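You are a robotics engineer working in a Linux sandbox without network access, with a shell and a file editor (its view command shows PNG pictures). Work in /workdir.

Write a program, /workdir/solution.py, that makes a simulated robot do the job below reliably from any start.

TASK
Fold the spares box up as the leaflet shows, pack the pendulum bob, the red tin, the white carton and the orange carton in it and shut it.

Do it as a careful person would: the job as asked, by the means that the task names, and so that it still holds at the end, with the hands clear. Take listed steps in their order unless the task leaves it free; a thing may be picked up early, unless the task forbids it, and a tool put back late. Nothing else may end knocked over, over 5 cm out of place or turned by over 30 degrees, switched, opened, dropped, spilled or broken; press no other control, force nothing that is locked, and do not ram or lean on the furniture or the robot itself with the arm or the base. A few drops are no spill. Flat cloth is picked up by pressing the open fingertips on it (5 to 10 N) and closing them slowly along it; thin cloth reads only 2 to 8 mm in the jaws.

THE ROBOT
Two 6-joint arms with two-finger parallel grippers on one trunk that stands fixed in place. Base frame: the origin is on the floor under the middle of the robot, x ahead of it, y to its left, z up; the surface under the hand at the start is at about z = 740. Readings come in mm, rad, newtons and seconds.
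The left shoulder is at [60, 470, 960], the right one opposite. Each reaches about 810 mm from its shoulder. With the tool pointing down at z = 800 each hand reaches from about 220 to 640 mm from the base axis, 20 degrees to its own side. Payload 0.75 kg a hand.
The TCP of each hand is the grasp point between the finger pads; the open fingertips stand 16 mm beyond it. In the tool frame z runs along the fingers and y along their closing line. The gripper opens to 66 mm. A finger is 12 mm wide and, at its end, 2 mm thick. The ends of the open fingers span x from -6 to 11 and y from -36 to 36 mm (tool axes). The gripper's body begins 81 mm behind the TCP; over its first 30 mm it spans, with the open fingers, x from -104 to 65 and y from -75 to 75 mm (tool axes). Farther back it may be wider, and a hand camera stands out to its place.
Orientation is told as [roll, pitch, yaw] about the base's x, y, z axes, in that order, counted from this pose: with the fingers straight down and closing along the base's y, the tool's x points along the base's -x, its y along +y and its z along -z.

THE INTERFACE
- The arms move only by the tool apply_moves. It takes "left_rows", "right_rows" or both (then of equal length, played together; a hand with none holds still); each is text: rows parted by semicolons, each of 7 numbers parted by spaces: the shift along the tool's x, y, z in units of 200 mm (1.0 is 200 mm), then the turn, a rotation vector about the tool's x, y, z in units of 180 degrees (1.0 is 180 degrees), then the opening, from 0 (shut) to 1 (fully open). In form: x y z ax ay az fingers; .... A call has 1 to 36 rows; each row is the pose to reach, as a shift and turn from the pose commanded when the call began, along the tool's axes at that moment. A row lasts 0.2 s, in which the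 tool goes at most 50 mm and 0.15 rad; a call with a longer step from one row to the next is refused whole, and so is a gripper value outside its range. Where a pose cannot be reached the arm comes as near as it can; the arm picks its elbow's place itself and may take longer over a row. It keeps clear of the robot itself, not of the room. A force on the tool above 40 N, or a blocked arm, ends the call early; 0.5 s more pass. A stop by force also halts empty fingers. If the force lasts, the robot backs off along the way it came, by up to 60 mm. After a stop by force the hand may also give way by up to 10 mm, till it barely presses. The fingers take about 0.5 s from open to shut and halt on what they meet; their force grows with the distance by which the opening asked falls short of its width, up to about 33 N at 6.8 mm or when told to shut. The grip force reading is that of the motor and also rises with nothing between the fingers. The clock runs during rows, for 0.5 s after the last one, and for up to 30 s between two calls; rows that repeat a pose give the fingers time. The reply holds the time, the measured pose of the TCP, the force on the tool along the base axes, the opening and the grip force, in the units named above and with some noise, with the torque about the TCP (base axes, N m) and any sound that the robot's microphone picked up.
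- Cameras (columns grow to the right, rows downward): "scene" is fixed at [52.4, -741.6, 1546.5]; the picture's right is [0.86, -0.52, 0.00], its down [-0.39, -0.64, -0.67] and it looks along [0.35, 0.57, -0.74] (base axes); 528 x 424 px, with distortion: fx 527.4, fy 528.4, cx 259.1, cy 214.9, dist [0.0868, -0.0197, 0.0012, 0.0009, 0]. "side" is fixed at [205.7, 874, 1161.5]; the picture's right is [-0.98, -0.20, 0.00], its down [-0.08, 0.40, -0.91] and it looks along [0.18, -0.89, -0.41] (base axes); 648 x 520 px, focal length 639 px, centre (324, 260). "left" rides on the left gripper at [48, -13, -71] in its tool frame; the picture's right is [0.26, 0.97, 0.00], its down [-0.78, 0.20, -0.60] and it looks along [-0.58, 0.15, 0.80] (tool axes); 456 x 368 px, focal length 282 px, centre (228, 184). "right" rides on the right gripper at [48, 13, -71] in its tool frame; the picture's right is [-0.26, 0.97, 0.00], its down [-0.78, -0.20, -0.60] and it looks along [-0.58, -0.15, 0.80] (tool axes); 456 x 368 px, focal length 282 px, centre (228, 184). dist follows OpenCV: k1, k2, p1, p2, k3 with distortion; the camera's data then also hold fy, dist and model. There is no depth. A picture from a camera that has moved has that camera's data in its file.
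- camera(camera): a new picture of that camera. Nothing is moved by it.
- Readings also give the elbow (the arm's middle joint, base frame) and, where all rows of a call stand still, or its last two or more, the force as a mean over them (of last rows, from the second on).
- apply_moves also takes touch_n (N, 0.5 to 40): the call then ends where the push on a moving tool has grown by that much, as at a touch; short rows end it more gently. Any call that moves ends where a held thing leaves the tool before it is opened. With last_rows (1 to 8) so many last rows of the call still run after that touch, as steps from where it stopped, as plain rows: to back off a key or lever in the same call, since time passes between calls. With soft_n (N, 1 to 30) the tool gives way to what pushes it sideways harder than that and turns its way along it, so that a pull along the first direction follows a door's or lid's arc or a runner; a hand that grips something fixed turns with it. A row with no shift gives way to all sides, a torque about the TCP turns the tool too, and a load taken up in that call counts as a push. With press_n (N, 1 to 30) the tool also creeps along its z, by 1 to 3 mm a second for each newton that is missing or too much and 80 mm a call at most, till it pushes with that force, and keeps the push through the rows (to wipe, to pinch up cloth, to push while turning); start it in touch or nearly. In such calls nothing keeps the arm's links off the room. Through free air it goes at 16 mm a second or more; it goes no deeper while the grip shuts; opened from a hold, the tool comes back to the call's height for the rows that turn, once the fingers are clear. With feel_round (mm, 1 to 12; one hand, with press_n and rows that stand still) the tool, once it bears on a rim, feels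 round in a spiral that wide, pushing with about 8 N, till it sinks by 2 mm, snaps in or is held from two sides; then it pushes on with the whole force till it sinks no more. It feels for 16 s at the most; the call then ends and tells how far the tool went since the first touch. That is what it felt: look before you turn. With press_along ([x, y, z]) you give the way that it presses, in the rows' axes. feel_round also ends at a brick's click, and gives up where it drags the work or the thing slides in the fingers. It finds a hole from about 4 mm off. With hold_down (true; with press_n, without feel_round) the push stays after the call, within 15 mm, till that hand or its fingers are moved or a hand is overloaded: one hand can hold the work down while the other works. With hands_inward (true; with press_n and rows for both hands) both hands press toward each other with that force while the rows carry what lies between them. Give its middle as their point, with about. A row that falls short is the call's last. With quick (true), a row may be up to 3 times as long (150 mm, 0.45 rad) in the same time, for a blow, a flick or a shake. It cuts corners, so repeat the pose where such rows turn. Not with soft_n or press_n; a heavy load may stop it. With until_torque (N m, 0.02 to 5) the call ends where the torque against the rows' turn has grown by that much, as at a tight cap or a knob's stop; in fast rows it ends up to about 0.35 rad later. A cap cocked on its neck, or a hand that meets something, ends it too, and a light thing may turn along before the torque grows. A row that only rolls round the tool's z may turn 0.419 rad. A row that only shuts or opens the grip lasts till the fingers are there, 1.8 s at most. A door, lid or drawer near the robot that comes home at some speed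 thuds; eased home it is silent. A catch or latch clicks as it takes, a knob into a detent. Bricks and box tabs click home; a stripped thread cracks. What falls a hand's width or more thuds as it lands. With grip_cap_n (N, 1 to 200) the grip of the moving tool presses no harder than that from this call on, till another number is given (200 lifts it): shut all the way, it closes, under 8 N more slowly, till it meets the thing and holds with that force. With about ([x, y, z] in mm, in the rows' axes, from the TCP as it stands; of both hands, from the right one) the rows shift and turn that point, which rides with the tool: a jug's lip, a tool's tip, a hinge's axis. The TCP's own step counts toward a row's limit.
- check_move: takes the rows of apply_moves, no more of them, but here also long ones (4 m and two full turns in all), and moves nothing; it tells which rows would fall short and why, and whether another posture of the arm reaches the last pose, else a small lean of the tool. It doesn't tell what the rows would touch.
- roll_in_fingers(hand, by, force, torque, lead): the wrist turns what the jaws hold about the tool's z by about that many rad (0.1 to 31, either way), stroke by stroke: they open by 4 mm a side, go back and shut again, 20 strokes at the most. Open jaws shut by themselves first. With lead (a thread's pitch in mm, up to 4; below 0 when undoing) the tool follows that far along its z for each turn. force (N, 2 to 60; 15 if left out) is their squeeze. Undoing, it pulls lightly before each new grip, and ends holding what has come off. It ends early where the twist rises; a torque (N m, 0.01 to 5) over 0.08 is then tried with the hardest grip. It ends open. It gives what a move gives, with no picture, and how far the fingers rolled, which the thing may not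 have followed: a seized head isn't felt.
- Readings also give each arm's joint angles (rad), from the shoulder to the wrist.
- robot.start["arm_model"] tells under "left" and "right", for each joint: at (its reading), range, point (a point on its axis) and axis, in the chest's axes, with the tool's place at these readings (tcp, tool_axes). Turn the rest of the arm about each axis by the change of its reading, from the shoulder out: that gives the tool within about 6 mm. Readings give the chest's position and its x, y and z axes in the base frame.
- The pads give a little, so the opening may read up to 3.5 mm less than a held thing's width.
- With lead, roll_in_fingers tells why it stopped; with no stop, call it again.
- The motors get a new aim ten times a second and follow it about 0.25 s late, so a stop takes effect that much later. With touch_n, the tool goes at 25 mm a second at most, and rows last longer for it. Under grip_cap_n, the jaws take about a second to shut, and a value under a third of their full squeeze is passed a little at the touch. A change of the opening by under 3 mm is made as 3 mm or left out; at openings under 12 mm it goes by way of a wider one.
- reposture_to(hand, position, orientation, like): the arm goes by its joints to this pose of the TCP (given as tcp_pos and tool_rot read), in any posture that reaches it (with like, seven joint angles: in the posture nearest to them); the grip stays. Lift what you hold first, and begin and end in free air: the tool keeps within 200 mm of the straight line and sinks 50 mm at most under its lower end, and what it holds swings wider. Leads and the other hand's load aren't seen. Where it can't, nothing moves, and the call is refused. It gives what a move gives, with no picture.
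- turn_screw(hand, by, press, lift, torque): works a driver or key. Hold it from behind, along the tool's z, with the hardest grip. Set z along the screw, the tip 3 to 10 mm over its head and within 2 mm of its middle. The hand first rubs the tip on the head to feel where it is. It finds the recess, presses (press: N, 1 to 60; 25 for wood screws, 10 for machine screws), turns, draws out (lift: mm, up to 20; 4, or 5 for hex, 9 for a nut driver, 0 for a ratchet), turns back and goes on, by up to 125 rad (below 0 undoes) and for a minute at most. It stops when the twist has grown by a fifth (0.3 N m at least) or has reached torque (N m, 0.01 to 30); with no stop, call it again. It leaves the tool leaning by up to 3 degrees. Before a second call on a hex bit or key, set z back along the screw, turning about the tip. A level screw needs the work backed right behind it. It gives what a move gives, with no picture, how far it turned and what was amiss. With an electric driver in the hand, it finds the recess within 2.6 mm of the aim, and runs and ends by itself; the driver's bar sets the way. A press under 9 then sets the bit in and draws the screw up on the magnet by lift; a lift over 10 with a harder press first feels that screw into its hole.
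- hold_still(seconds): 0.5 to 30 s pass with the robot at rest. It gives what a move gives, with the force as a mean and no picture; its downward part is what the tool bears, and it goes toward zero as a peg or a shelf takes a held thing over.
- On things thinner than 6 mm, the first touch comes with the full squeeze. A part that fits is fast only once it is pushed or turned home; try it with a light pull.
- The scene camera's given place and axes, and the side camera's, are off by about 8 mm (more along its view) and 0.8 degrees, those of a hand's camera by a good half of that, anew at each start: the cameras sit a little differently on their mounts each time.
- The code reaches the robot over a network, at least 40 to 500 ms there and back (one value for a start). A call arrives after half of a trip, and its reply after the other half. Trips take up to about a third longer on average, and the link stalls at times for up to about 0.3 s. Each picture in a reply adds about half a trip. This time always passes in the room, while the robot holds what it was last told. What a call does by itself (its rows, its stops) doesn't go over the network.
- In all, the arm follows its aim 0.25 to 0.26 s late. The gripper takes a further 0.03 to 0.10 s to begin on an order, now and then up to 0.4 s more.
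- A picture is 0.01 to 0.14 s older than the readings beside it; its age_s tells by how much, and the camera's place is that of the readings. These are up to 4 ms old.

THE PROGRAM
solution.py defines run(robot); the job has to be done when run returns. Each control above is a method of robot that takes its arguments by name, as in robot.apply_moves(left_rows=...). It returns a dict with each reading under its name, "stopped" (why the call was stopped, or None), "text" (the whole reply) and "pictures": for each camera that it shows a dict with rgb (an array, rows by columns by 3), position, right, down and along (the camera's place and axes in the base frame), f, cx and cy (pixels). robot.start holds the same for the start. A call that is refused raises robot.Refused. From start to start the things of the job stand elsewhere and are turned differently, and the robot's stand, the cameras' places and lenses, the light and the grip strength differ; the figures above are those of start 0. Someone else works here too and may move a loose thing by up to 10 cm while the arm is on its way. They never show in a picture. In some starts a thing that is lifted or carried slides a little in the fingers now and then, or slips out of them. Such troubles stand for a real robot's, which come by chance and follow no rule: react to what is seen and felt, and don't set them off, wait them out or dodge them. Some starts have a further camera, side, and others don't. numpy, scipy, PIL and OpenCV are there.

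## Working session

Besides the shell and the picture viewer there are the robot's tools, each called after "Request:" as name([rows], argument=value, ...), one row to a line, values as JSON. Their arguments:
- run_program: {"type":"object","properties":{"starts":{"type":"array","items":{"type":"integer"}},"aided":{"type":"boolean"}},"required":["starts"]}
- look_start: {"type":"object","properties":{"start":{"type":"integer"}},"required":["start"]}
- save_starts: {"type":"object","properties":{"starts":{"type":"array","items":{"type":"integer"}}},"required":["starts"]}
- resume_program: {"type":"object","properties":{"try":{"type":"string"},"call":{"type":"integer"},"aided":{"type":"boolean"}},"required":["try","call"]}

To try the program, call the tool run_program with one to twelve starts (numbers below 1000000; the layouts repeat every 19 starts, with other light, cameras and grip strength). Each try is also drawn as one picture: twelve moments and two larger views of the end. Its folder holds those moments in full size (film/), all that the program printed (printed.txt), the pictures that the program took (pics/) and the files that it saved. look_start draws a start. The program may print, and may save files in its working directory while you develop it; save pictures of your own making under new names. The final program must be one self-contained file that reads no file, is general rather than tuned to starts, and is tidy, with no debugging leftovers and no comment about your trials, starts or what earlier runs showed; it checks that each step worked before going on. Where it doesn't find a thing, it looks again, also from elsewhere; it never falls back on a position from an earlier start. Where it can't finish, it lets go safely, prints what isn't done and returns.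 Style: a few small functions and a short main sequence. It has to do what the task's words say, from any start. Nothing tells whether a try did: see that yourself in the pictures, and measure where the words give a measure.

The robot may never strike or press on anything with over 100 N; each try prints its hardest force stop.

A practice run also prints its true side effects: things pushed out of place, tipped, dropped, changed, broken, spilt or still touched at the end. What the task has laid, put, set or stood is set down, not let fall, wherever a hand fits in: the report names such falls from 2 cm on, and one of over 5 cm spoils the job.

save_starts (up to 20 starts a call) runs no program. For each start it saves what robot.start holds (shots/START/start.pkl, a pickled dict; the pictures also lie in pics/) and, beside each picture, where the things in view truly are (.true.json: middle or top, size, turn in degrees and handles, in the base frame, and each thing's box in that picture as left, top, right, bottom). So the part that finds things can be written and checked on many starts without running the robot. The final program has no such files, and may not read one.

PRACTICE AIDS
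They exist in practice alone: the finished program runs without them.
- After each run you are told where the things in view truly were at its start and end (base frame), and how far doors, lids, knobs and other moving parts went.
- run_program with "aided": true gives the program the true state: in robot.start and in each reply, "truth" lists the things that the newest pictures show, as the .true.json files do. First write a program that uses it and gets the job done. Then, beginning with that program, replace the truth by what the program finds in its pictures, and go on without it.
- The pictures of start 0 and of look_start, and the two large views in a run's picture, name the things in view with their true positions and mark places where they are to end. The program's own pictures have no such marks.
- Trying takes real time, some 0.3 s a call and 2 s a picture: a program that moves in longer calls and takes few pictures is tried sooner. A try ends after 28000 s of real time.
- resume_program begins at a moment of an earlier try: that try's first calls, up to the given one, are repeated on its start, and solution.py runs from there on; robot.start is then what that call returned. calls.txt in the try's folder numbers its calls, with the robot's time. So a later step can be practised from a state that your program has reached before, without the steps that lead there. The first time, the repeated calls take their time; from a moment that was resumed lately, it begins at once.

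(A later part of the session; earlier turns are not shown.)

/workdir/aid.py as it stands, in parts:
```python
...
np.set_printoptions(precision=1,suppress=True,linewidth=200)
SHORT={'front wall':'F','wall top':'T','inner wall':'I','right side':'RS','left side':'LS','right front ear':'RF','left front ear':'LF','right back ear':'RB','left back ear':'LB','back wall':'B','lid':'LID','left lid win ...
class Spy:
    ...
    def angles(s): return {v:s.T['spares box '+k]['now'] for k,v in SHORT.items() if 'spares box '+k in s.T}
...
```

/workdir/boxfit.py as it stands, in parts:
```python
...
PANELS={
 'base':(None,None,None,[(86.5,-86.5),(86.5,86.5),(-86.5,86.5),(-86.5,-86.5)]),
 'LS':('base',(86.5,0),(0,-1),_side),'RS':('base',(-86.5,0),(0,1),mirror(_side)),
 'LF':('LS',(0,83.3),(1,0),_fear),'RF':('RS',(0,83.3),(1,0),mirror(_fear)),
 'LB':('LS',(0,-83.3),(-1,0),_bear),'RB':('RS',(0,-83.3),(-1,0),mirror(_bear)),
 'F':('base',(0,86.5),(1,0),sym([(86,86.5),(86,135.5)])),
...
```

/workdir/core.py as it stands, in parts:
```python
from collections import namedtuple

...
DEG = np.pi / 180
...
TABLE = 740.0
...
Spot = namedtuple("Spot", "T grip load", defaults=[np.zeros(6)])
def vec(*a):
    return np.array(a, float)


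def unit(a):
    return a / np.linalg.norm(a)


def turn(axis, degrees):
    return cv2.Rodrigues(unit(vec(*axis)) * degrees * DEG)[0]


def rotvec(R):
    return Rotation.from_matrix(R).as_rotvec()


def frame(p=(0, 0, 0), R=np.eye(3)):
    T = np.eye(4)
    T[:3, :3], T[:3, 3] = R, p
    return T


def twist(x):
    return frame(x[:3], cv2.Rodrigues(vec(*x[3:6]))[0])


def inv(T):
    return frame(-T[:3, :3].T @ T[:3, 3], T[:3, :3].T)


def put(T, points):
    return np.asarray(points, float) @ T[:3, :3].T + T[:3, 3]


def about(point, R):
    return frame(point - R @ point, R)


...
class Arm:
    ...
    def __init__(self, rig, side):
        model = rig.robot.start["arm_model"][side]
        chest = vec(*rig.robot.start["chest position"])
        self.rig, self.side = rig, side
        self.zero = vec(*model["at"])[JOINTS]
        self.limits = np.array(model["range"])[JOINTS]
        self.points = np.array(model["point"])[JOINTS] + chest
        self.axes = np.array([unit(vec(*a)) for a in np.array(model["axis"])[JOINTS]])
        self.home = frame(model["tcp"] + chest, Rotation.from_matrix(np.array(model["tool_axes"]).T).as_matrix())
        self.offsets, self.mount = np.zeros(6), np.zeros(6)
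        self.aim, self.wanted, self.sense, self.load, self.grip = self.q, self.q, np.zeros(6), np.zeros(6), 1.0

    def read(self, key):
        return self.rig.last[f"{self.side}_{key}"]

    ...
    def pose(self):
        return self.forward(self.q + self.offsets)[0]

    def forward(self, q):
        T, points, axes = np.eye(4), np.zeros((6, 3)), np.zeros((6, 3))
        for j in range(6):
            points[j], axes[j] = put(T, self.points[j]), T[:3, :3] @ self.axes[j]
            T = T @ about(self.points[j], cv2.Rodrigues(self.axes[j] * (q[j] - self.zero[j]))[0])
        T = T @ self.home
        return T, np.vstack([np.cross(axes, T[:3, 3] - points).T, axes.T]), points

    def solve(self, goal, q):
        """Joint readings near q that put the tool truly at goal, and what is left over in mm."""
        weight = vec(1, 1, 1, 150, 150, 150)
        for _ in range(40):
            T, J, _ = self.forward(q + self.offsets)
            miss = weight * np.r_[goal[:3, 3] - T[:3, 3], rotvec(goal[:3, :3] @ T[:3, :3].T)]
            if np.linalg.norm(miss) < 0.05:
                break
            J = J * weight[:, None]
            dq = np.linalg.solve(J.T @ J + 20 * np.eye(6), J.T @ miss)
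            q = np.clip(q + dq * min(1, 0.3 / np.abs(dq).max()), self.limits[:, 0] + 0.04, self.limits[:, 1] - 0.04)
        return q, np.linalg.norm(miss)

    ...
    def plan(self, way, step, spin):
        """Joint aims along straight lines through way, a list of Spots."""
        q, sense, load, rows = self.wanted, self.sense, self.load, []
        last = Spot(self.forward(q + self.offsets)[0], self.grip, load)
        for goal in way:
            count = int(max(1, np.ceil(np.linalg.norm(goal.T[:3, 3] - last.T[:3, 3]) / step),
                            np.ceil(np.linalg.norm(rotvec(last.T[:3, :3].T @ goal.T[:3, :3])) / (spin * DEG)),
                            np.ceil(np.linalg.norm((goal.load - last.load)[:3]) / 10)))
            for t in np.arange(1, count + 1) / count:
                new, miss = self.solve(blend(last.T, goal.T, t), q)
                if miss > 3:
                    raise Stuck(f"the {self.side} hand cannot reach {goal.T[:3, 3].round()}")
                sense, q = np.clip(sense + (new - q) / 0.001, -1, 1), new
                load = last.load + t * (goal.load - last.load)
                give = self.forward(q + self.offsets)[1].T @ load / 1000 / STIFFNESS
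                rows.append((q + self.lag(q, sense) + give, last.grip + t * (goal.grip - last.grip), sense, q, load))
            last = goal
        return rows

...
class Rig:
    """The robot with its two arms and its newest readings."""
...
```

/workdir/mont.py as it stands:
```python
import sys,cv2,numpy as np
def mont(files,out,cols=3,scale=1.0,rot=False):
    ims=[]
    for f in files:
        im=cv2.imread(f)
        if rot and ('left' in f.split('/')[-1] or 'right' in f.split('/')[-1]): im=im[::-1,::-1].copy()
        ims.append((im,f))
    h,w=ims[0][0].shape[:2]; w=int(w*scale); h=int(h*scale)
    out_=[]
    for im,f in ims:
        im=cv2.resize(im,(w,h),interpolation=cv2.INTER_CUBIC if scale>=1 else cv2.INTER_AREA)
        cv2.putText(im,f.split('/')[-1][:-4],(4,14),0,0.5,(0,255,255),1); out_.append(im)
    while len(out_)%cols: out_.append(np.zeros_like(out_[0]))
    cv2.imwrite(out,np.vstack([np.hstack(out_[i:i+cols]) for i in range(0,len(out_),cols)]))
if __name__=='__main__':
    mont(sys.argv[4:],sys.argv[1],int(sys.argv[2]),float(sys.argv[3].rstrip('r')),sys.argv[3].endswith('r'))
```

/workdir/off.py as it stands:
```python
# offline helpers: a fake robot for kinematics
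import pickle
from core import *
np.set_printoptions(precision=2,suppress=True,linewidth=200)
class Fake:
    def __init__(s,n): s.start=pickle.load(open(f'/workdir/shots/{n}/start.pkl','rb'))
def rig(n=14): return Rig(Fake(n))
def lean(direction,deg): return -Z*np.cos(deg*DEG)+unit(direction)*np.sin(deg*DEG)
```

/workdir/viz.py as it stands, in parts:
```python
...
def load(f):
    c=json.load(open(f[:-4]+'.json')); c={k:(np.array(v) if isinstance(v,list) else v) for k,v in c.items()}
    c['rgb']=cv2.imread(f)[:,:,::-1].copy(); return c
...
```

View /workdir/runs/022_start14/pics/000_scene.png

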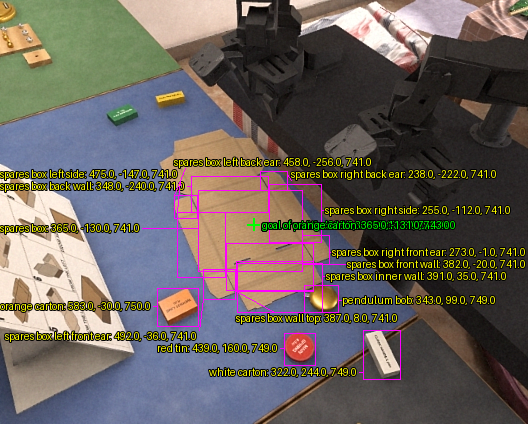

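View /workdir/runs/022_start14/pics/000_side.png

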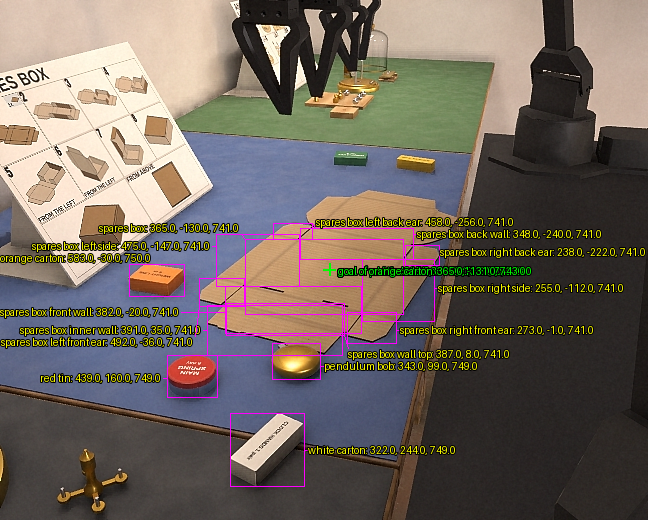

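```bash
cd /workdir; cat layouts.py | head -40; python3 - <<'E'
import pickle,json
s=pickle.load(open('shots/14/start.pkl','rb'))
print(s.keys())
for k,c in s['pictures'].items(): print(k,{a:(b.shape if hasattr(b,'shape') and b.ndim>1 else b) for a,b in c.items()})
for n in range(19):
    s=pickle.load(open(f'shots/{n}/start.pkl','rb'))
    print(n,[(k,c['rgb'].shape[:2],round(c['f']),'dist' in c) for k,c in s['pictures'].items()],[round(x) for x in s['pictures']['scene']['position']])
E
```

```text
import json,glob,cv2,numpy as np
from boxfit import PANELS
ims=[]
S=0.27
def px(p): return (int((560-p[1])*S),int((900-p[0])*S))
names=set()
for n in range(19):
    T={}
    for f in glob.glob(f'shots/{n}/pics/*.true.json'):
        for t in json.load(open(f))['things']: T[t['name']]=t
    im=np.full((int(900*S),int(1400*S),3),255,np.uint8)
    for x in (215,400,600): cv2.line(im,px((x,560)),px((x,-840)),(220,220,220),1)
    for y in (400,200,0,-200,-400,-600): cv2.line(im,px((0,y)),px((900,y)),(220,220,220),1)
    for y in (470,-470): cv2.circle(im,px((60,y)),int(600*S),(255,200,200),1)
    b=T['spares box']; th=np.radians(b['yaw']+180); R=np.array([[np.cos(th),-np.sin(th)],[np.sin(th),np.cos(th)]])
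    for P in PANELS.values(): cv2.polylines(im,[np.array([px(R@p+b['centre'][:2]) for p in P[3]])],True,(40,100,160),1)
    for k,t in T.items():
        if k.startswith('spares box') and 'leaflet' not in k or 'size' not in t or 'centre' not in t: continue
        names.add(k)
        th=np.radians(t['yaw']); R=np.array([[np.cos(th),-np.sin(th)],[np.sin(th),np.cos(th)]]); a,c=np.array(t['size'][:2])/2
        col=(0,0,255) if k in('pendulum bob','red tin','white carton','orange carton') else (0,140,0)
        cv2.polylines(im,[np.array([px(R@p+t['centre'][:2]) for p in((a,c),(-a,c),(-a,-c),(a,-c))])],True,col,1)
        cv2.putText(im,k.split()[-1][:2] if 'carton' not in k else k[:2],px(t['centre']),0,0.35,col,1)
    cv2.putText(im,str(n),(3,15),0,0.6,(0,0,0),2); cv2.rectangle(im,(0,0),im.shape[1::-1],(0,0,0),1); ims.append(im)
ims.append(ims[0]*0)
cv2.imwrite('v/a.png',np.vstack([np.hstack(ims[i:i+4]) for i in range(0,20,4)])); print(names)
dict_keys(['stopped', 'text', 'time_s', 'left_tcp_pos', 'left_tool_rot', 'left_wrist_force', 'left_ft_torque', 'left_grip_width', 'left_grasp_force', 'left_joint angles', 'left_elbow', 'right_tcp_pos', 'right_tool_rot', 'right_wrist_force', 'right_ft_torque', 'right_grip_width', 'right_grasp_force', 'right_joint angles', 'right_elbow', 'chest position', 'chest axes', 'pictures', 'arm_model'])
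scene {'position': array([ 703.9,  420.9, 1525.7]), 'right': array([-0.8405,  0.5418,  0.    ]), 'down': array([ 0.4103,  0.6366, -0.6529]), 'along': array([-0.3537, -0.5488, -0.7574]), 'f': 458.6, 'cx': 259.1, 'cy': 214.9, 'fy': 459.5, 'dist': array([ 0.0868, -0.0197,  0.0012,  0.0009,  0.    ]), 'model': 'radial', 'age_s': 0.033, 'rgb': (424, 528, 3)}
right {'position': array([ 283.6, -108.6, 1118.9]), 'right': array([ 0.252 ,  0.9677, -0.0147]), 'down': array([ 0.7818, -0.1946,  0.5924]), 'along': array([ 0.5704, -0.1608, -0.8055]), 'f': 282.0, 'cx': 228.0, 'cy': 184.0, 'age_s': 0.055, 'rgb': (368, 456, 3)}
left {'position': array([ 267.4,  148.6, 1139.3]), 'right': array([-0.2533,  0.9673,  0.0133]), 'down': array([0.7814, 0.1964, 0.5921]), 'along': array([ 0.5702,  0.1604, -0.8057]), 'f': 282.0, 'cx': 228.0, 'cy': 184.0, 'age_s': 0.026, 'rgb': (368, 456, 3)}
side {'position': array([ 145.4,  688.7, 1175.5]), 'right': array([-0.964 , -0.2658,  0.    ]), 'down': array([-0.1173,  0.4255, -0.8973]), 'along': array([ 0.2385, -0.8651, -0.4413]), 'f': 656.9, 'cx': 324.0, 'cy': 260.0, 'age_s': 0.049, 'rgb': (520, 648, 3)}
0 [('scene', (424, 528), 527, True), ('right', (368, 456), 282, False), ('left', (368, 456), 282, False), ('side', (520, 648), 639, False)] [52, -742, 1546]
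1 [('scene', (424, 528), 400, True), ('right', (368, 456), 282, False), ('left', (368, 456), 282, False), ('side', (520, 648), 601, False)] [752, 454, 1633]
2 [('scene', (424, 528), 534, True), ('right', (368, 456), 282, False), ('left', (368, 456), 282, False), ('side', (520, 648), 660, False)] [39, 667, 1950]
3 [('scene', (424, 528), 399, True), ('right', (368, 456), 282, False), ('left', (368, 456), 282, False), ('side', (520, 648), 714, False)] [224, -820, 1430]
4 [('scene', (424, 528), 378, True), ('right', (368, 456), 282, False), ('left', (368, 456), 282, False), ('side', (520, 648), 637, False)] [63, -621, 1618]
5 [('scene', (424, 528), 562, True), ('right', (368, 456), 282, False), ('left', (368, 456), 282, False), ('side', (520, 648), 586, False)] [-283, -1196, 2078]
6 [('scene', (424, 528), 488, True), ('right', (368, 456), 282, False), ('left', (368, 456), 282, False), ('side', (520, 648), 642, False)] [-140, 363, 1471]
7 [('scene', (424, 528), 562, True), ('right', (368, 456), 282, False), ('left', (368, 456), 282, False), ('side', (520, 648), 648, False)] [-345, -1429, 1735]
8 [('scene', (424, 528), 553, True), ('right', (368, 456), 282, False), ('left', (368, 456), 282, False), ('side', (520, 648), 714, False)] [42, -931, 1460]
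9 [('scene', (424, 528), 562, True), ('right', (368, 456), 282, False), ('left', (368, 456), 282, False), ('side', (520, 648), 618, False)] [238, 1054, 2101]
10 [('scene', (424, 528), 425, True), ('right', (368, 456), 282, False), ('left', (368, 456), 282, False), ('side', (520, 648), 688, False)] [-62, -901, 1456]
11 [('scene', (424, 528), 497, True), ('right', (368, 456), 282, False), ('left', (368, 456), 282, False), ('side', (520, 648), 590, False)] [-162, 415, 1446]
12 [('scene', (424, 528), 442, True), ('right', (368, 456), 282, False), ('left', (368, 456), 282, False), ('side', (520, 648), 714, False)] [211, -909, 1458]
13 [('scene', (424, 528), 416, True), ('right', (368, 456), 282, False), ('left', (368, 456), 282, False), ('side', (520, 648), 607, False)] [92, -939, 1400]
14 [('scene', (424, 528), 459, True), ('right', (368, 456), 282, False), ('left', (368, 456), 282, False), ('side', (520, 648), 657, False)] [704, 421, 1526]
15 [('scene', (424, 528), 391, True), ('right', (368, 456), 282, False), ('left', (368, 456), 282, False), ('side', (520, 648), 714, False)] [189, -885, 1435]
16 [('scene', (424, 528), 562, True), ('right', (368, 456), 282, False), ('left', (368, 456), 282, False), ('side', (520, 648), 714, False)] [-590, -809, 2085]
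17 [('scene', (424, 528), 556, True), ('right', (368, 456), 282, False), ('left', (368, 456), 282, False), ('side', (520, 648), 522, False)] [-248, -1036, 1775]
18 [('scene', (424, 528), 447, True), ('right', (368, 456), 282, False), ('left', (368, 456), 282, False), ('side', (520, 648), 714, False)] [630, -679, 1644]
```

```bash
cd /workdir; python3 mont.py v/a.png 5 0.62 shots/{0,1,2,3,4,5,6,7,8,9,10,11,12,13,14,15,16,17,18}/pics/000_scene.png
```

```text
(no output)
```

View /workdir/v/a.png

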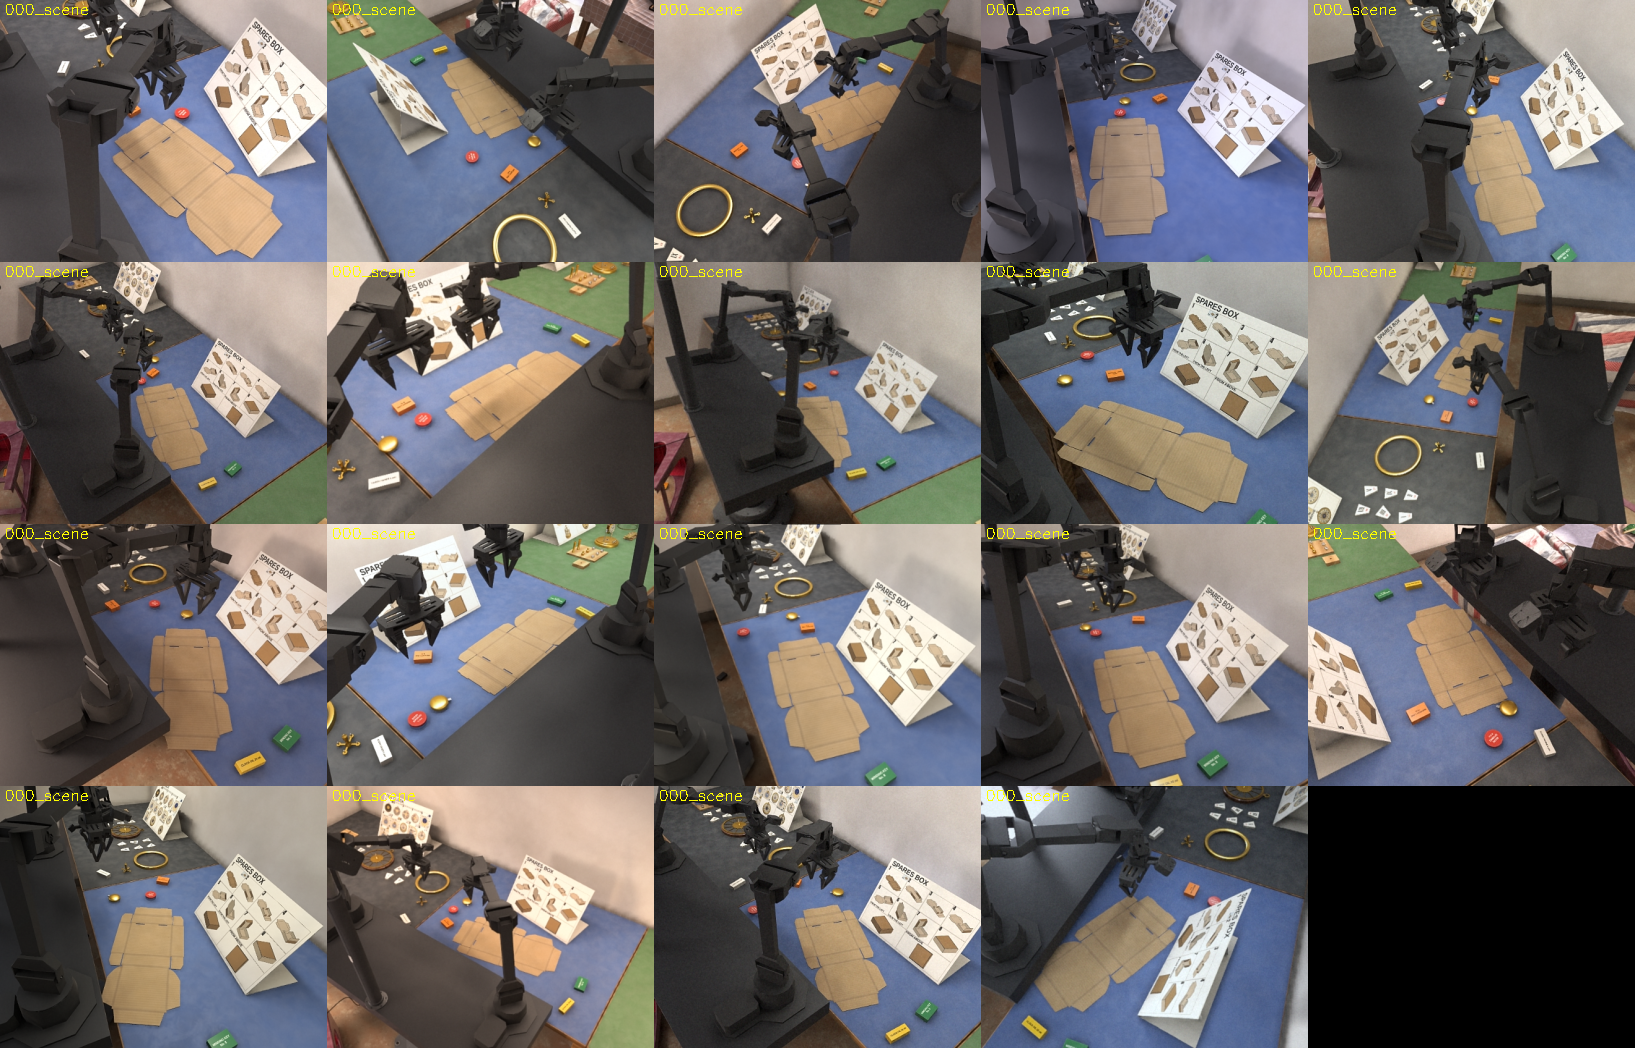

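Request:
save_starts(starts=[100,101,102,103,104,105,106,107,108,109,110,111,112,113,114,115,116,117,118,119])

```text
shots/100: start.pkl, pics/000_scene.true.json, pics/000_right.true.json, pics/000_left.true.json, pics/000_side.true.json
shots/101: start.pkl, pics/000_scene.true.json, pics/000_right.true.json, pics/000_left.true.json, pics/000_side.true.json
shots/102: start.pkl, pics/000_scene.true.json, pics/000_right.true.json, pics/000_left.true.json, pics/000_side.true.json
shots/103: start.pkl, pics/000_scene.true.json, pics/000_right.true.json, pics/000_left.true.json, pics/000_side.true.json
shots/104: start.pkl, pics/000_scene.true.json, pics/000_right.true.json, pics/000_left.true.json, pics/000_side.true.json
shots/105: start.pkl, pics/000_scene.true.json, pics/000_right.true.json, pics/000_left.true.json, pics/000_side.true.json
shots/106: start.pkl, pics/000_scene.true.json, pics/000_right.true.json, pics/000_left.true.json, pics/000_side.true.json
shots/107: start.pkl, pics/000_scene.true.json, pics/000_right.true.json, pics/000_left.true.json, pics/000_side.true.json
shots/108: start.pkl, pics/000_scene.true.json, pics/000_right.true.json, pics/000_left.true.json, pics/000_side.true.json
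shots/109: start.pkl, pics/000_scene.true.json, pics/000_right.true.json, pics/000_left.true.json, pics/000_side.true.json
shots/110: start.pkl, pics/000_scene.true.json, pics/000_right.true.json, pics/000_left.true.json, pics/000_side.true.json
shots/111: start.pkl, pics/000_scene.true.json, pics/000_right.true.json, pics/000_left.true.json, pics/000_side.true.json
shots/112: start.pkl, pics/000_scene.true.json, pics/000_right.true.json, pics/000_left.true.json, pics/000_side.true.json
shots/113: start.pkl, pics/000_scene.true.json, pics/000_right.true.json, pics/000_left.true.json, pics/000_side.true.json
shots/114: start.pkl, pics/000_scene.true.json, pics/000_right.true.json, pics/000_left.true.json, pics/000_side.true.json
shots/115: start.pkl, pics/000_scene.true.json, pics/000_right.true.json, pics/000_left.true.json, pics/000_side.true.json
shots/116: start.pkl, pics/000_scene.true.json, pics/000_right.true.json, pics/000_left.true.json, pics/000_side.true.json
shots/117: start.pkl, pics/000_scene.true.json, pics/000_right.true.json, pics/000_left.true.json, pics/000_side.true.json
shots/118: start.pkl, pics/000_scene.true.json, pics/000_right.true.json, pics/000_left.true.json, pics/000_side.true.json
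shots/119: start.pkl, pics/000_scene.true.json, pics/000_right.true.json, pics/000_left.true.json, pics/000_side.true.json
```

```bash
cd /workdir; cat > colstat.py <<'E'
import pickle,json,glob,sys
from core import *
from boxfit import PANELS
np.set_printoptions(precision=2,suppress=True,linewidth=200)
def truth(n):
    T={}
    for f in glob.glob(f'/workdir/shots/{n}/pics/*.true.json'):
        for t in json.load(open(f))['things']: T[t['name']]=t
    return T
if __name__=='__main__':
  for n in list(range(19))+list(range(100,120)):
    s=pickle.load(open(f'shots/{n}/start.pkl','rb')); o=f'{n:3d} '
    for k in ('scene','right','left'):
        c=s['pictures'][k]; rgb=cv2.GaussianBlur(c['rgb'].astype(np.float32),(0,0),1.5)+4
        w=np.log(rgb[...,0]/rgb[...,2]); ok=rgb.max(2)>60
        h,e=np.histogram(w[ok],np.arange(-1.6,1.6,.02)); h=cv2.GaussianBlur(h.astype(np.float32)[None],(0,0),2)[0]
        pk=[i for i in range(1,len(h)-1) if h[i]>=h[max(0,i-6):i+7].max() and h[i]>ok.sum()*.003]
        o+='| %-34s'%' '.join('%.2f'%(e[i]+.01) for i in pk)
    print(o)
E
python3 colstat.py
```

```text
  0 | -0.41 0.05 0.47                   | -0.45 0.09 0.47                   | -0.45 -0.01 0.39                  
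  1 | -0.41 0.03 0.47                   | -0.45 0.09 0.49                   | -0.43 0.01                        
  2 | -0.37 0.13 0.55                   | -0.45 0.05 0.49                   | -0.35 0.03                        
  3 | -0.61 -0.03 0.31                  | -0.39 0.15 0.53                   | -0.41 0.01 0.43                   
  4 | -0.47 0.05 0.41                   | -0.45 0.11 0.45                   | -0.43 -0.01 0.39                  
  5 | -0.39 0.15 0.53                   | -0.39 0.13 0.53                   | -0.39 0.05 0.47                   
  6 | -0.29 0.17 0.57                   | -0.41 0.07 0.47                   | -0.33 0.07 0.49                   
  7 | -0.43 0.11 0.47                   | -0.45 0.07 0.45                   | -0.43 -0.03 0.41                  
  8 | -0.51 0.03 0.41                   | -0.45 0.09 0.45                   | -0.41 0.01 0.43                   
  9 | -0.45 0.11 0.47                   | -0.41 0.17 0.53                   | -0.37 0.07 0.51                   
 10 | -0.35 0.19 0.59                   | -0.37 0.17 0.57                   | -0.35 0.13 0.57                   
 11 | -0.41 0.05 0.45                   | -0.41 0.07 0.47                   | -0.35 0.09 0.49                   
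 12 | -0.43 0.09 0.45                   | -0.49 0.05 0.39                   | -0.45 -0.03                       
 13 | -0.41 0.11 0.51                   | -0.37 0.15 0.57                   | -0.41 0.03 0.47                   
 14 | -0.35 0.17 0.53                   | -0.43 0.09 0.49                   | -0.39 0.03 0.49                   
 15 | -0.39 0.13 0.51                   | -0.29 0.21 0.61                   | -0.35 0.07 0.49                   
 16 | -0.23 0.25 0.61                   | -0.39 0.11 0.51                   | -0.35 0.09 0.47                   
 17 | -0.43 0.07 0.47                   | -0.43 0.09 0.49                   | -0.39 0.05 0.47                   
 18 | -0.55 -0.11 0.37                  | -0.51 0.03 0.41                   | -0.49 -0.05 0.43                  
100 | -0.41 0.09 0.49                   | -0.43 0.13 0.51                   | -0.39 0.05 0.47                   
101 | -0.39 0.15 0.53                   | -0.35 0.21 0.59                   | -0.39 0.03 0.47                   
102 | -0.37 0.17 0.55                   | -0.39 0.13 0.51                   | -0.35 0.11                        
103 | -0.39 0.03 0.49                   | -0.17 0.31 0.73                   | -0.33 0.07 0.47                   
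104 | -0.49 -0.03 0.39                  | -0.43 0.11 0.47                   | -0.45 0.07 0.43                   
105 | -0.21 0.25 0.71                   | -0.35 0.15 0.59                   | -0.35 0.11                        
106 | -0.47 -0.01 0.37                  | -0.45 0.01 0.43                   | -0.37 0.05 0.47                   
107 | -0.45 0.07 0.43                   | -0.45 0.07 0.43                   | -0.35 0.07 0.55                   
108 | -0.41 0.11 0.49                   | -0.31 0.23 0.63                   | -0.39 0.07 0.47                   
109 | -0.39 0.07 0.47                   | -0.39 0.05 0.47                   | -0.29 0.11                        
110 | -0.41 0.13 0.51                   | -0.37 0.17 0.55                   | -0.39 0.03                        
111 | -0.43 0.07 0.49                   | -0.35 0.17 0.59                   | -0.35 0.11                        
112 | -0.43 0.09 0.45                   | -0.43 0.09 0.49                   | -0.37 0.07 0.49                   
113 | -0.47 0.07 0.41                   | -0.45 0.09 0.49                   | -0.43 0.01 0.43                   
114 | -0.39 0.07 0.47                   | -0.45 0.07 0.45                   | -0.37 0.05 0.47                   
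115 | -0.45 0.09 0.45                   | -0.45 0.07 0.45                   | -0.39 0.03                        
116 | -0.35 0.17 0.57                   | -0.39 0.15 0.57                   | -0.35 0.13                        
117 | -0.47 0.03 0.41                   | -0.37 0.13 0.53                   | -0.39 0.05 0.45                   
118 | -0.37 0.07 0.49                   | -0.31 0.09 0.55                   | -0.33 0.11 0.51                   
119 | -0.29 0.19 0.61                   | -0.31 0.21 0.61                   | -0.31 0.11 0.49                   
```

```bash
cd /workdir; mkdir -p old; cp core.py aid.py old/; python3 - <<'E'
s=open('core.py').read()
s=s.replace('''        self.offsets, self.mount = np.zeros(6), np.zeros(6)
''','''        self.errors = np.zeros(17)
        self.mount = inv(self.forward(self.q)[0]) @ camera_frame(rig.robot.start["pictures"][side])
''')
s=s.replace('''        return self.forward(self.q + self.offsets)[0]

''','''        return self.truly(self.q)[0]

    def truly(self, q, errors=None):
        """Where the tool really is at readings q, and its Jacobian: the errors are joint offsets, then the shoulder's shift and tilt."""
        errors = self.errors if errors is None else errors
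        T, J, _ = self.forward(q + errors[:6])
        return frame(self.points[1]) @ twist([*errors[6:11], 0]) @ frame(-self.points[1]) @ T, J

    def eye(self, q, errors=None):
        """Where the hand's camera really is at readings q: the last six errors are those of its mount."""
        errors = self.errors if errors is None else errors
        return self.truly(q, errors)[0] @ self.mount @ twist(errors[11:])

''')
s=s.replace("T, J, _ = self.forward(q + self.offsets)\n            miss","T, J = self.truly(q)\n            miss")
s=s.replace("Spot(self.forward(q + self.offsets)[0], self.grip, load)","Spot(self.truly(q)[0], self.grip, load)")
s=s.replace("give = self.forward(q + self.offsets)[1].T","give = self.truly(q)[1].T")
s=s.replace('''def inv(T):''','''def untwist(T):
    return np.r_[T[:3, 3], rotvec(T[:3, :3])]


def camera_frame(picture):
    axes = np.column_stack([picture[name] for name in ("right", "down", "along")])
    return frame(picture["position"], Rotation.from_matrix(axes).as_matrix())


def inv(T):''')
open('core.py','w').write(s)
E
cat > sight.py <<'E'
from core import *
from scipy.optimize import least_squares

CARD = 3.0
MAT, NEUTRAL, BROWN = -0.5, 0.0, 0.39
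SIDE = [(86.5, -83.3), (136, -83.3), (136, 83.3), (86.5, 83.3)]
EAR = [(88.5, 83.3), (134.3, 83.3), (134.3, 122), (124.5, 142), (88.5, 142)]
WING = [(82, -293), (124, -278), (124, -190), (116, -172), (107, -159), (95, -148.5), (82, -143)]


def mirrored(outline, u=-1, v=1):
    return [(a * u, b * v) for a, b in outline]


def whole(half):
    return half + mirrored(half)[::-1]


Panel = namedtuple("Panel", "parent crease axis outline")
PANELS = {
    "base": Panel(None, (0, 0), X, whole([(86.5, -86.5), (86.5, 86.5)])),
    "left side": Panel("base", (86.5, 0), -Y, SIDE),
    "right side": Panel("base", (-86.5, 0), Y, mirrored(SIDE)),
    "left front ear": Panel("left side", (0, 83.3), X, EAR),
    "right front ear": Panel("right side", (0, 83.3), X, mirrored(EAR)),
    "left back ear": Panel("left side", (0, -83.3), -X, mirrored(EAR, 1, -0.995)),
    "right back ear": Panel("right side", (0, -83.3), -X, mirrored(EAR, -1, -0.995)),
    "front wall": Panel("base", (0, 86.5), X, whole([(86, 86.5), (86, 135.5)])),
    "wall top": Panel("front wall", (0, 135.5), X, whole([(83.5, 135.5), (83.5, 142.3)])),
    "inner wall": Panel("wall top", (0, 142.3), X, whole([(83.5, 142.3), (80.5, 189.5), (64, 189.5), (62, 193), (33, 193), (31, 189.5)])),
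    "back wall": Panel("base", (0, -86.5), -X, whole([(85, -135.7), (85, -86.5)])),
    "lid": Panel("back wall", (0, -135.7), -X, whole([(82.5, -299.7), (82.5, -135.7)])),
    "left lid wing": Panel("lid", (82, 0), -Y, WING),
    "right lid wing": Panel("lid", (-82, 0), Y, mirrored(WING)),
    "lid flap": Panel("lid", (0, -299.7), -X, whole([(66, -341), (78, -299.7)])),
}
CREASES = list(PANELS)[1:]


class Box:
    """The spares box: where its base lies, and how many degrees each crease is folded."""

    def __init__(self, T, angles=()):
        self.T, self.angles = T, {**dict.fromkeys(CREASES, 0.0), **dict(angles)}

    def frames(self):
        found = {"base": self.T}
        for name in CREASES:
            panel = PANELS[name]
            found[name] = found[panel.parent] @ about(vec(*panel.crease, CARD / 2), turn(panel.axis, self.angles[name]))
        return found

    def at(self, *point):
        return put(self.T, point)

    def along(self, *direction):
        return self.T[:3, :3] @ vec(*direction)


def rim(outline, step=4):
    """Points round an outline, and the way it runs at each."""
    corners = np.array([(*corner, 0) for corner in outline], float)
    points, ways = [], []
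    for a, b in zip(corners, np.roll(corners, -1, 0)):
        count = int(np.linalg.norm(b - a) / step) + 1
        points += [a + (b - a) * t for t in (np.arange(count) + 0.5) / count]
        ways += [unit(b - a)] * count
    return np.array(points), np.array(ways)


RIMS = {name: rim(panel.outline) for name, panel in PANELS.items()}


def cast_of(rgb):
    """The gains that take a camera's colour cast out, judged by the blue mat."""
    logs = np.log(cv2.GaussianBlur(rgb.astype(np.float32), (0, 0), 1.5) + 4)
    red, green = logs[..., 0] - logs[..., 2], logs[..., 1] - logs[..., 2]
    blue = (red < -0.08) & (green < 0) & (rgb.max(2) > 60)
    blue &= abs(red - np.median(red[blue])) < 0.12
    return np.exp(vec(MAT - np.median(red[blue]), 0.7 * MAT - np.median(green[blue]), 0)).astype(np.float32)


class View:
    """A picture, and the place it was taken from."""

    def __init__(self, picture, gains, arm=None):
        self.picture, self.arm, self.q = picture, arm, arm.q if arm else None
        self.T = arm.eye(self.q) if arm else camera_frame(picture)
        self.rgb = cv2.GaussianBlur(picture["rgb"].astype(np.float32), (0, 0), 0.7) * gains
        self.warmth = np.log((self.rgb[..., 0] + 4) / (self.rgb[..., 2] + 4)) * (self.rgb.max(2) > 25)

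    def project(self, points):
        """Pixels of points; not a number for those far out of view."""
        local = put(inv(self.T), points)
        x, y = np.moveaxis(local[..., :2] / np.where(local[..., 2:] > 15, local[..., 2:], np.nan), -1, 0)
        k1, k2, p1, p2, k3 = self.picture.get("dist", np.zeros(5))
        r = np.where(x * x + y * y < (1.5 if k1 else 30), x * x + y * y, np.nan)
        bulge = 1 + r * (k1 + r * (k2 + r * k3))
        x, y = x * bulge + 2 * p1 * x * y + p2 * (r + 2 * x * x), y * bulge + 2 * p2 * x * y + p1 * (r + 2 * y * y)
        c = self.picture
        return np.stack([x * c["f"] + c["cx"], y * c.get("fy", c["f"]) + c["cy"]], -1)


def sample(image, pixels):
    at = np.nan_to_num(pixels - 0.5, nan=-9).astype(np.float32)
    return cv2.remap(image, at[..., 0], at[..., 1], cv2.INTER_LINEAR, borderValue=(np.nan,) * 3)


def grid(low, high, step, z):
    x, y = np.meshgrid(np.arange(low[0], high[0], step), np.arange(low[1], high[1], step))
    return np.stack([x, y, np.full_like(x, z)], -1).astype(float)


def search_box(views, angles=(), step=4.0):
    """Lay the outline of what is still flat over the pictures of the table at every turn; give the best place and its score."""
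    table = grid((-150, -1050), (1000, 550), step, TABLE + CARD)
    warmth = [np.nan_to_num(sample(view.warmth, view.project(table))) for view in views]
    seen = sum((abs(w - BROWN) < 0.17).astype(np.float32) - (w < MAT / 2) for w in warmth)
    best, half = (-np.inf, None), int(370 / step)
    for yaw in np.arange(-75, 76, 3):
        shape = np.zeros((2 * half + 1,) * 2, np.uint8)
        for panel in PANELS.values():
            cv2.fillPoly(shape, [np.int32(np.round(np.array(panel.outline) @ turn(Z, yaw)[:2, :2].T / step + half))], 1)
        shape = 2.0 * shape - cv2.dilate(shape, np.ones((13, 13)))
        _, score, _, (column, row) = cv2.minMaxLoc(cv2.filter2D(seen, -1, shape.astype(np.float32), borderType=cv2.BORDER_CONSTANT))
        best = max(best, (score * step**2, frame(table[row, column] - CARD * Z, turn(Z, yaw))), key=lambda pair: pair[0])
    return Box(best[1], angles), best[0]


def silhouette(view, box):
    """Points of the box that should stand out against the background: their panels, places and outward ways in the picture."""
    covered, found = np.zeros(view.warmth.shape, np.float32), []
    for name, T in box.frames().items():
        points, ways = RIMS[name]
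        lower = 1.8 if T[2, 2] > 0.99 else 0.5
        faces = put(T, [points + lower * Z, points + CARD * Z])
        pixels = view.project(faces)
        run = view.project(faces[0] + ways @ T[:3, :3].T) - pixels[0]
        length = np.linalg.norm(run, axis=1)
        good = np.isfinite(pixels.sum((0, 2)) + length)
        if good.any():
            cv2.fillConvexPoly(covered, cv2.convexHull(np.int32((pixels[:, good].reshape(-1, 2) - 0.5) * 8)), 1, shift=3)
        good &= length > 0.25
        for sign in (1, -1):
            out = sign * run[good, ::-1] * (1, -1) / length[good, None]
            upper = ((pixels[1] - pixels[0])[good] * out).sum(1) > 0
            found.append((np.full(len(out), name), np.where(upper[:, None], faces[1, good], faces[0, good]), out))
    names, points, out = map(np.concatenate, zip(*found))
    if not len(names):
        return names, points, out
    free = (sample(covered, view.project(points)[:, None] + vec(2, 4, 6)[:, None] * out[:, None]) < 0.5).all(1)
    return names[free], points[free], out[free]


def edge_offsets(view, pixels, out, reach):
    """How far out from each pixel the card gives way to the mat; not a number where it doesn't."""
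    steps = np.arange(-reach - 3, reach + 3.1, 0.5)
    line = pixels[:, None] + steps[:, None] * out[:, None]
    warmth, excess = np.nan_to_num(sample(view.warmth, line)), sample(view.rgb[..., 0] - view.rgb[..., 2], line)
    crossing = (warmth[:, :-12] > 0.15) & (warmth[:, 12:] < -0.2)
    score = crossing * (warmth[:, 5:-7] - warmth[:, 7:-5]) * np.exp(-0.5 * (steps[6:-6] / reach) ** 2)
    first = score.argmax(1)
    window = np.take_along_axis(excess, first[:, None] + np.arange(13), 1)
    card, mat = window[:, 1:3].mean(1, keepdims=True), window[:, -3:-1].mean(1, keepdims=True)
    offsets = steps[first + 2] - 0.25 + 0.5 * np.clip((window[:, 2:11] - mat) / (card - mat + 1e-6), 0, 1).sum(1)
    return np.where(score.max(1) > 0.04, offsets, np.nan)


def edge_equations(view, box, reach):
    """The measured offsets of the silhouette, and how they depend on the box's pose and creases."""
    names, points, out = silhouette(view, box)
    if not len(names):
        return np.zeros((0, 6 + len(CREASES))), np.zeros(0), names
    pixels, frames = view.project(points), box.frames()
    slope = np.stack([((view.project(points + 0.1 * axis) - pixels) * out).sum(1) * 10 for axis in np.eye(3)], 1)
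    local = slope @ box.T[:3, :3]
    J = np.hstack([local, np.cross(put(inv(box.T), points), local), np.zeros((len(points), len(CREASES)))])
    for name in set(names):
        mine = names == name
        while name != "base":
            panel, T = PANELS[name], frames[name]
            lever = points[mine] - put(T, (*panel.crease, CARD / 2))
            J[mine, 6 + CREASES.index(name)] = (np.cross(T[:3, :3] @ panel.axis, lever) * slope[mine]).sum(1)
            name = panel.parent
    return np.nan_to_num(J), edge_offsets(view, pixels, out, reach), names


Fit = namedtuple("Fit", "box spread matched")
FREE = vec(40, 40, 40, 0.1, 0.1, 0.1)
ON_TABLE = vec(15, 15, 0.7, 0.003, 0.003, 0.08)


def fit_box(views, box, doubt=ON_TABLE, loose=(), reaches=(20, 14, 9, 6, 4, 3)):
    """Fit the box to its outline in the views; loose names the creases in doubt, with degrees."""
    prior = np.r_[doubt, [dict(loose).get(name, 0.01) * DEG for name in CREASES]] ** -2.0
    x, fitted = np.zeros(len(prior)), box
    for reach in reaches:
        J, offsets, names = map(np.concatenate, zip(*[edge_equations(view, fitted, reach) for view in views]))
        r, step, blur = np.nan_to_num(offsets), np.zeros(len(x)), max(0.6, reach / 5)
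        for widen in (4, 2, 1, 1, 1):
            weight = np.isfinite(offsets) / (1 + ((r - J @ step) / (blur * widen)) ** 2) / (3 * blur) ** 2
            H = J.T @ (J * weight[:, None]) + np.diag(prior)
            step = np.linalg.solve(H, J.T @ (weight * r) - prior * x)
        x += step
        fitted = Box(box.T @ twist(x), {name: box.angles[name] + x[6 + k] / DEG for k, name in enumerate(CREASES)})
    return Fit(fitted, np.linalg.inv(H), Counter(names[abs(offsets - J @ step) < 1.2]))


ARM_DOUBT = np.r_[vec(2, 0.5, 0.5, 3, 3, 3) * DEG, 8, 8, 4, vec(0.4, 0.4) * DEG, 4, 4, 4, vec(0.4, 0.4, 0.4) * DEG]


def calibrate(sightings):
    """Find each arm's errors from sightings of the flat blank, in groups between which it has been moved; give its last place."""
    arms = list(dict.fromkeys(view.arm for group in sightings for view, _ in group))
    floor = np.diag(vec(0.6, 0.6, 0.6, 0.002, 0.002, 0.002) ** 2)
    terms = [(k, view, inv(fit.box.T) @ view.T, np.linalg.cholesky(np.linalg.inv(fit.spread[:6, :6] + floor)).T)
             for k, group in enumerate(sightings) for view, fit in group]
    starts = [level(group[-1][1].box.T) for group in sightings]

    def unpack(x):
        errors, shifts = np.split(x, [17 * len(arms)])
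        places = [T @ twist([100 * a, 100 * b, 0, 0, 0, c]) for T, (a, b, c) in zip(starts, shifts.reshape(-1, 3))]
        return dict(zip(arms, errors.reshape(-1, 17) * ARM_DOUBT)), places

    def misses(x):
        errors, places = unpack(x)
        return np.concatenate([x] + [weight @ untwist(seen @ inv(view.arm.eye(view.q, errors[view.arm])) @ places[k])
                                     for k, view, seen, weight in terms])

    x = np.r_[np.concatenate([arm.errors / ARM_DOUBT for arm in arms]), np.zeros(3 * len(starts))]
    best = least_squares(misses, x, loss="soft_l1", f_scale=2, max_nfev=20)
    errors, places = unpack(best.x)
    for arm in arms:
        arm.errors = errors[arm]
    return Box(places[-1]), np.sqrt(np.mean(best.fun[len(x):].reshape(-1, 6) ** 2, 1))


def level(T):
    """The same place, laid flat on the table."""
    return frame((*T[:2, 3], TABLE), turn(Z, np.arctan2(T[1, 0], T[0, 0]) / DEG))
E
sed -i 's/from collections import namedtuple/from collections import Counter, namedtuple/' core.py
cat > t_search.py <<'E'
from sight import *
from colstat import truth
import pickle,time
from off import Fake
for n in list(range(19))+list(range(100,120)):
    f=Fake(n); rig=Rig(f); P=f.start['pictures']; b=truth(n)['spares box']; B=frame([*b['centre'][:2],740],turn(Z,b['yaw']+180))
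    V={k:View(c,cast_of(c['rgb'])) for k,c in P.items()}; t=time.time(); o='%3d'%n
    for ks in (['scene'],['right'],['scene','right','left']):
        box,sc=search_box([V[k] for k in ks]); d=untwist(inv(B)@box.T); o+=' | %6d %4d %4d %3d'%(sc,d[0],d[1],d[5]/DEG)
    for k in ('scene','right'):
        fit=fit_box([V[k]],search_box([V[k]])[0],FREE); d=untwist(inv(B)@fit.box.T); o+=' | n%4d %s'%(sum(fit.matched.values()),np.r_[d[:3],d[3:]/DEG].round().astype(int))
    print(o,round(time.time()-t,1))
E
python3 t_search.py
```

```text
  0 | 158080   -9  -26   0 |  97920    1    7  -3 | 238656   -8  -22   0 | n 398 [ -7 -23  -6   0   1   0] | n 150 [ 3  3 -5  1  0 -3] 2.1
  1 | 142400  -24  -13   1 |  86832  -26    2   1 | 223856  -24   -9   1 | n 203 [-21  -9   4  -1   1   0] | n 163 [-24   4  -1   0   3   0] 2.1
  2 | 124400   -2   10   0 |  85024  -36   10   2 | 198480   -5    8   0 | n 216 [ 0  5 -7  0  0  0] | n 168 [-35   8   4   2   4   1] 2.2
  3 | 149536    0  -14   0 | 109136   12    1   0 | 248160    5   -4  -2 | n 350 [ -2  -2 -17   0   0   0] | n 143 [ 8  5 -1 -1 -3  0] 2.1
  4 | 147616    9   20   0 | 117216   -5   -3   2 | 258048    6   16   0 | n 328 [ 4 17  6  1  0  0] | n 167 [-7  0  0 -1  1  2] 2.1
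  5 | 153072   -4  -32  -1 | 123808   -6   21  -1 | 252192   -4  -19  -1 | n 271 [ -2 -13 -25  -1   0   0] | n 230 [-3 22 -7  2  0  1] 2.1
  6 | 134544   16    0   2 |  53552   -4    5   0 | 186960   12    0   2 | n 248 [ 1 12 17  0 -1  1] | n 137 [-5  6  5  0  1  0] 2.2
  7 | 100528   -7    4   2 |  46144  -17   17  -3 | 146656   -7    4   2 | n 112 [-8  5 -3  0  0  0] | n 137 [-13  19  -7   0  -1  -4] 2.2
  8 | 157056    4   -6  -2 |  80176  -12   12  -2 | 223728    4   -6  -2 | n 343 [ 9 -3 -7  0  0 -1] | n 176 [-15  12   1   1   3  -1] 2.1
  9 | 120336   12  -17   0 |  79920   -9   22   0 | 190496   12  -17   0 | n 128 [ 11 -18   1  -1   0   0] | n 130 [-10  17   8   3   2   1] 2.1
 10 | 150560    5   -5   0 |  79360   -7   19  -3 | 216864    4    2   0 | n 326 [ 5 -2 -4  0  0 -1] | n 150 [-9 15  2  3  1 -2] 2.1
 11 | 115664  -25   44   1 |  92384  -18    4  -2 | 206464  -18   20  -2 | n 241 [  1   3 -27   1   1   0] | n 172 [-17   4   2   0   2  -2] 2.0
 12 | 152048   -7  -14   1 | 109632  -10  -23   1 | 259616   -6  -18   1 | n 400 [ -1   1 -17   0   0   0] | n 246 [-10 -21  -2  -2   1   0] 2.2
 13 | 164064  -29   -5   0 | 107136    9   23   0 | 231840  -30   -1   0 | n 380 [-31  -6  -1   0   1   1] | n 147 [ 9 22 -4  2 -3  1] 2.1
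 14 | 152864   12    2   0 | 116304   24   32  -2 | 269696   15   10   0 | n 353 [11  2 -1  0 -1  0] | n 179 [23 26 -3  2 -3 -2] 2.1
 15 | 152304  -13  -14   2 | 119856   10   -7   0 | 262752    0  -12   0 | n 321 [-12  -6 -10   0   1   1] | n 247 [10 -8 -3  0 -1 -2] 2.1
 16 | 136096   22   28   0 | 125824   16    1   0 | 252768   21   25   0 | n 279 [ 8 24 18  0 -1  0] | n 227 [14  2  7 -1 -2  0] 2.2
 17 | 155968  -16   -3   0 | 122896   23    6   6 | 236304   -8    0   0 | n 366 [-10   9 -14   0   1   0] | n 182 [21  9 -3  0 -4  5] 2.1
 18 | 153984    6   -9   0 |  57072  -32    9  -3 | 213392    4   -5   0 | n 352 [ 6 -6  0 -1  0  0] | n 125 [-25   9  -6   1   3  -4] 2.1
100 | 152528   12   -9  -1 | 111712  -10   20  -1 | 244832   10   -1  -1 | n 361 [ 15  -3 -12   0  -1  -1] | n 169 [-9 20 -6  3  0  0] 2.1
101 | 144784    1  -13   0 |  62448   -1   13   0 | 219744   -2  -10   2 | n 277 [  3 -11  -4   0   0   0] | n 160 [  1   6 -12   0   1   0] 2.1
102 | 125296   -5    0   0 |  64512  -15    4  -3 | 186896   -6    3   0 | n 236 [-6  6 -7  0  0  0] | n 135 [-10   6  -9   0  -1  -4] 2.0
103 | 158720   -3    3   0 |  92160  -22   -4   0 | 240560   -3    3   0 | n 342 [-1  4 -2  0  0  0] | n 151 [-20  -2  10   0   3   0] 2.2
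104 | 149440   -1    7   2 | 109312  -17   36   0 | 251808    0   16   0 | n 242 [  4  -2 -11   0   0   1] | n 172 [-14  26  -1   3   2   1] 2.1
105 | 146176   17  -16   0 | 100528  -18   21  -3 | 211296   16   -7   0 | n 328 [ 16  -7 -14  -1  -1   0] | n 194 [-19  16  -1   2   1  -2] 2.1
106 | 114688  -11  -15   1 |  77392  -18    4  -2 | 202688  -11  -11   1 | n 242 [  4  -6 -18  -1   0   0] | n 151 [-10  -3  -9   0   2  -3] 2.1
107 | 164688    0   15   1 | 123984  -15  -15   1 | 272384   -3   10   1 | n 403 [-3  9  9  0  0  1] | n 268 [-14 -11  -3  -2   2   0] 2.1
108 | 137872    0   29   0 | 100064   17   21   0 | 234480    3   30   0 | n 265 [-6 27  6  1  0  1] | n 161 [16 21 -4  2 -3  2] 1.6
109 | 155952    2   16   0 | 130032   16   26  -2 | 270304    1   20   0 | n 355 [ 0 13  7  1  0  1] | n 246 [16 23 -1  3 -3 -2] 1.6
110 | 153328    1    1   0 |  94256    4  -14   0 | 245552    3   -1   0 | n 306 [ 2  9 -5  0  0  0] | n 157 [  1 -11   0  -1  -2  -3] 1.6
111 | 151232  -10  -13   0 | 111184   12    2   0 | 228528   -6   -9   0 | n 338 [-15   1  19   0   0  -1] | n 169 [ 5  3  7 -1 -2  1] 1.6
112 | 159584   -4  -19   0 | 116912   32   15   6 | 222352   -2  -14   0 | n 331 [ -2 -12 -11   0   0   1] | n 244 [29 16  5  0 -4  5] 1.6
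113 | 141808   18   22   0 |  66464  -28   10  -3 | 206656   18   22   0 | n 141 [18 21 -1  1 -1  0] | n 139 [-26   9   1   0   2  -4] 1.6
114 | 158144  -35    7   0 |  76896   -6    5  -3 | 226608  -31    6   0 | n 348 [-34   4  -1   0   0  -1] | n 110 [-7  5  1  1  0 -2] 1.6
115 | 138352    8    8   1 |  81456  -22    3   1 | 205168    4    7   1 | n 265 [ 9  9 -1  0  0  0] | n 156 [-18   3  -6   1   3   0] 1.6
116 | 137712    0    7   2 |  85472  -34    7   0 | 209840   -3    4   2 | n 248 [-1  2  9  0  0  0] | n 174 [-27   8  -9   1   4   1] 1.7
117 | 160432  -12   15   0 | 137696   12   14   0 | 269216    3   15  -2 | n 375 [-13  10   8   1   0   1] | n 265 [ 7 11  7  0 -2  1] 1.7
118 | 138336    8   -8   0 | 114128    2   -1   2 | 269472    2   -1   2 | n 265 [ 3 -3  6  0  0  0] | n 182 [ 1 -1  2 -1  1  2] 1.7
119 | 157184   -1    6  -1 | 127104   -8   25  -1 | 275472   -2   10  -1 | n 355 [-2 10 -3  1  0  0] | n 178 [-10  20   3   2  -1   0] 1.8
```

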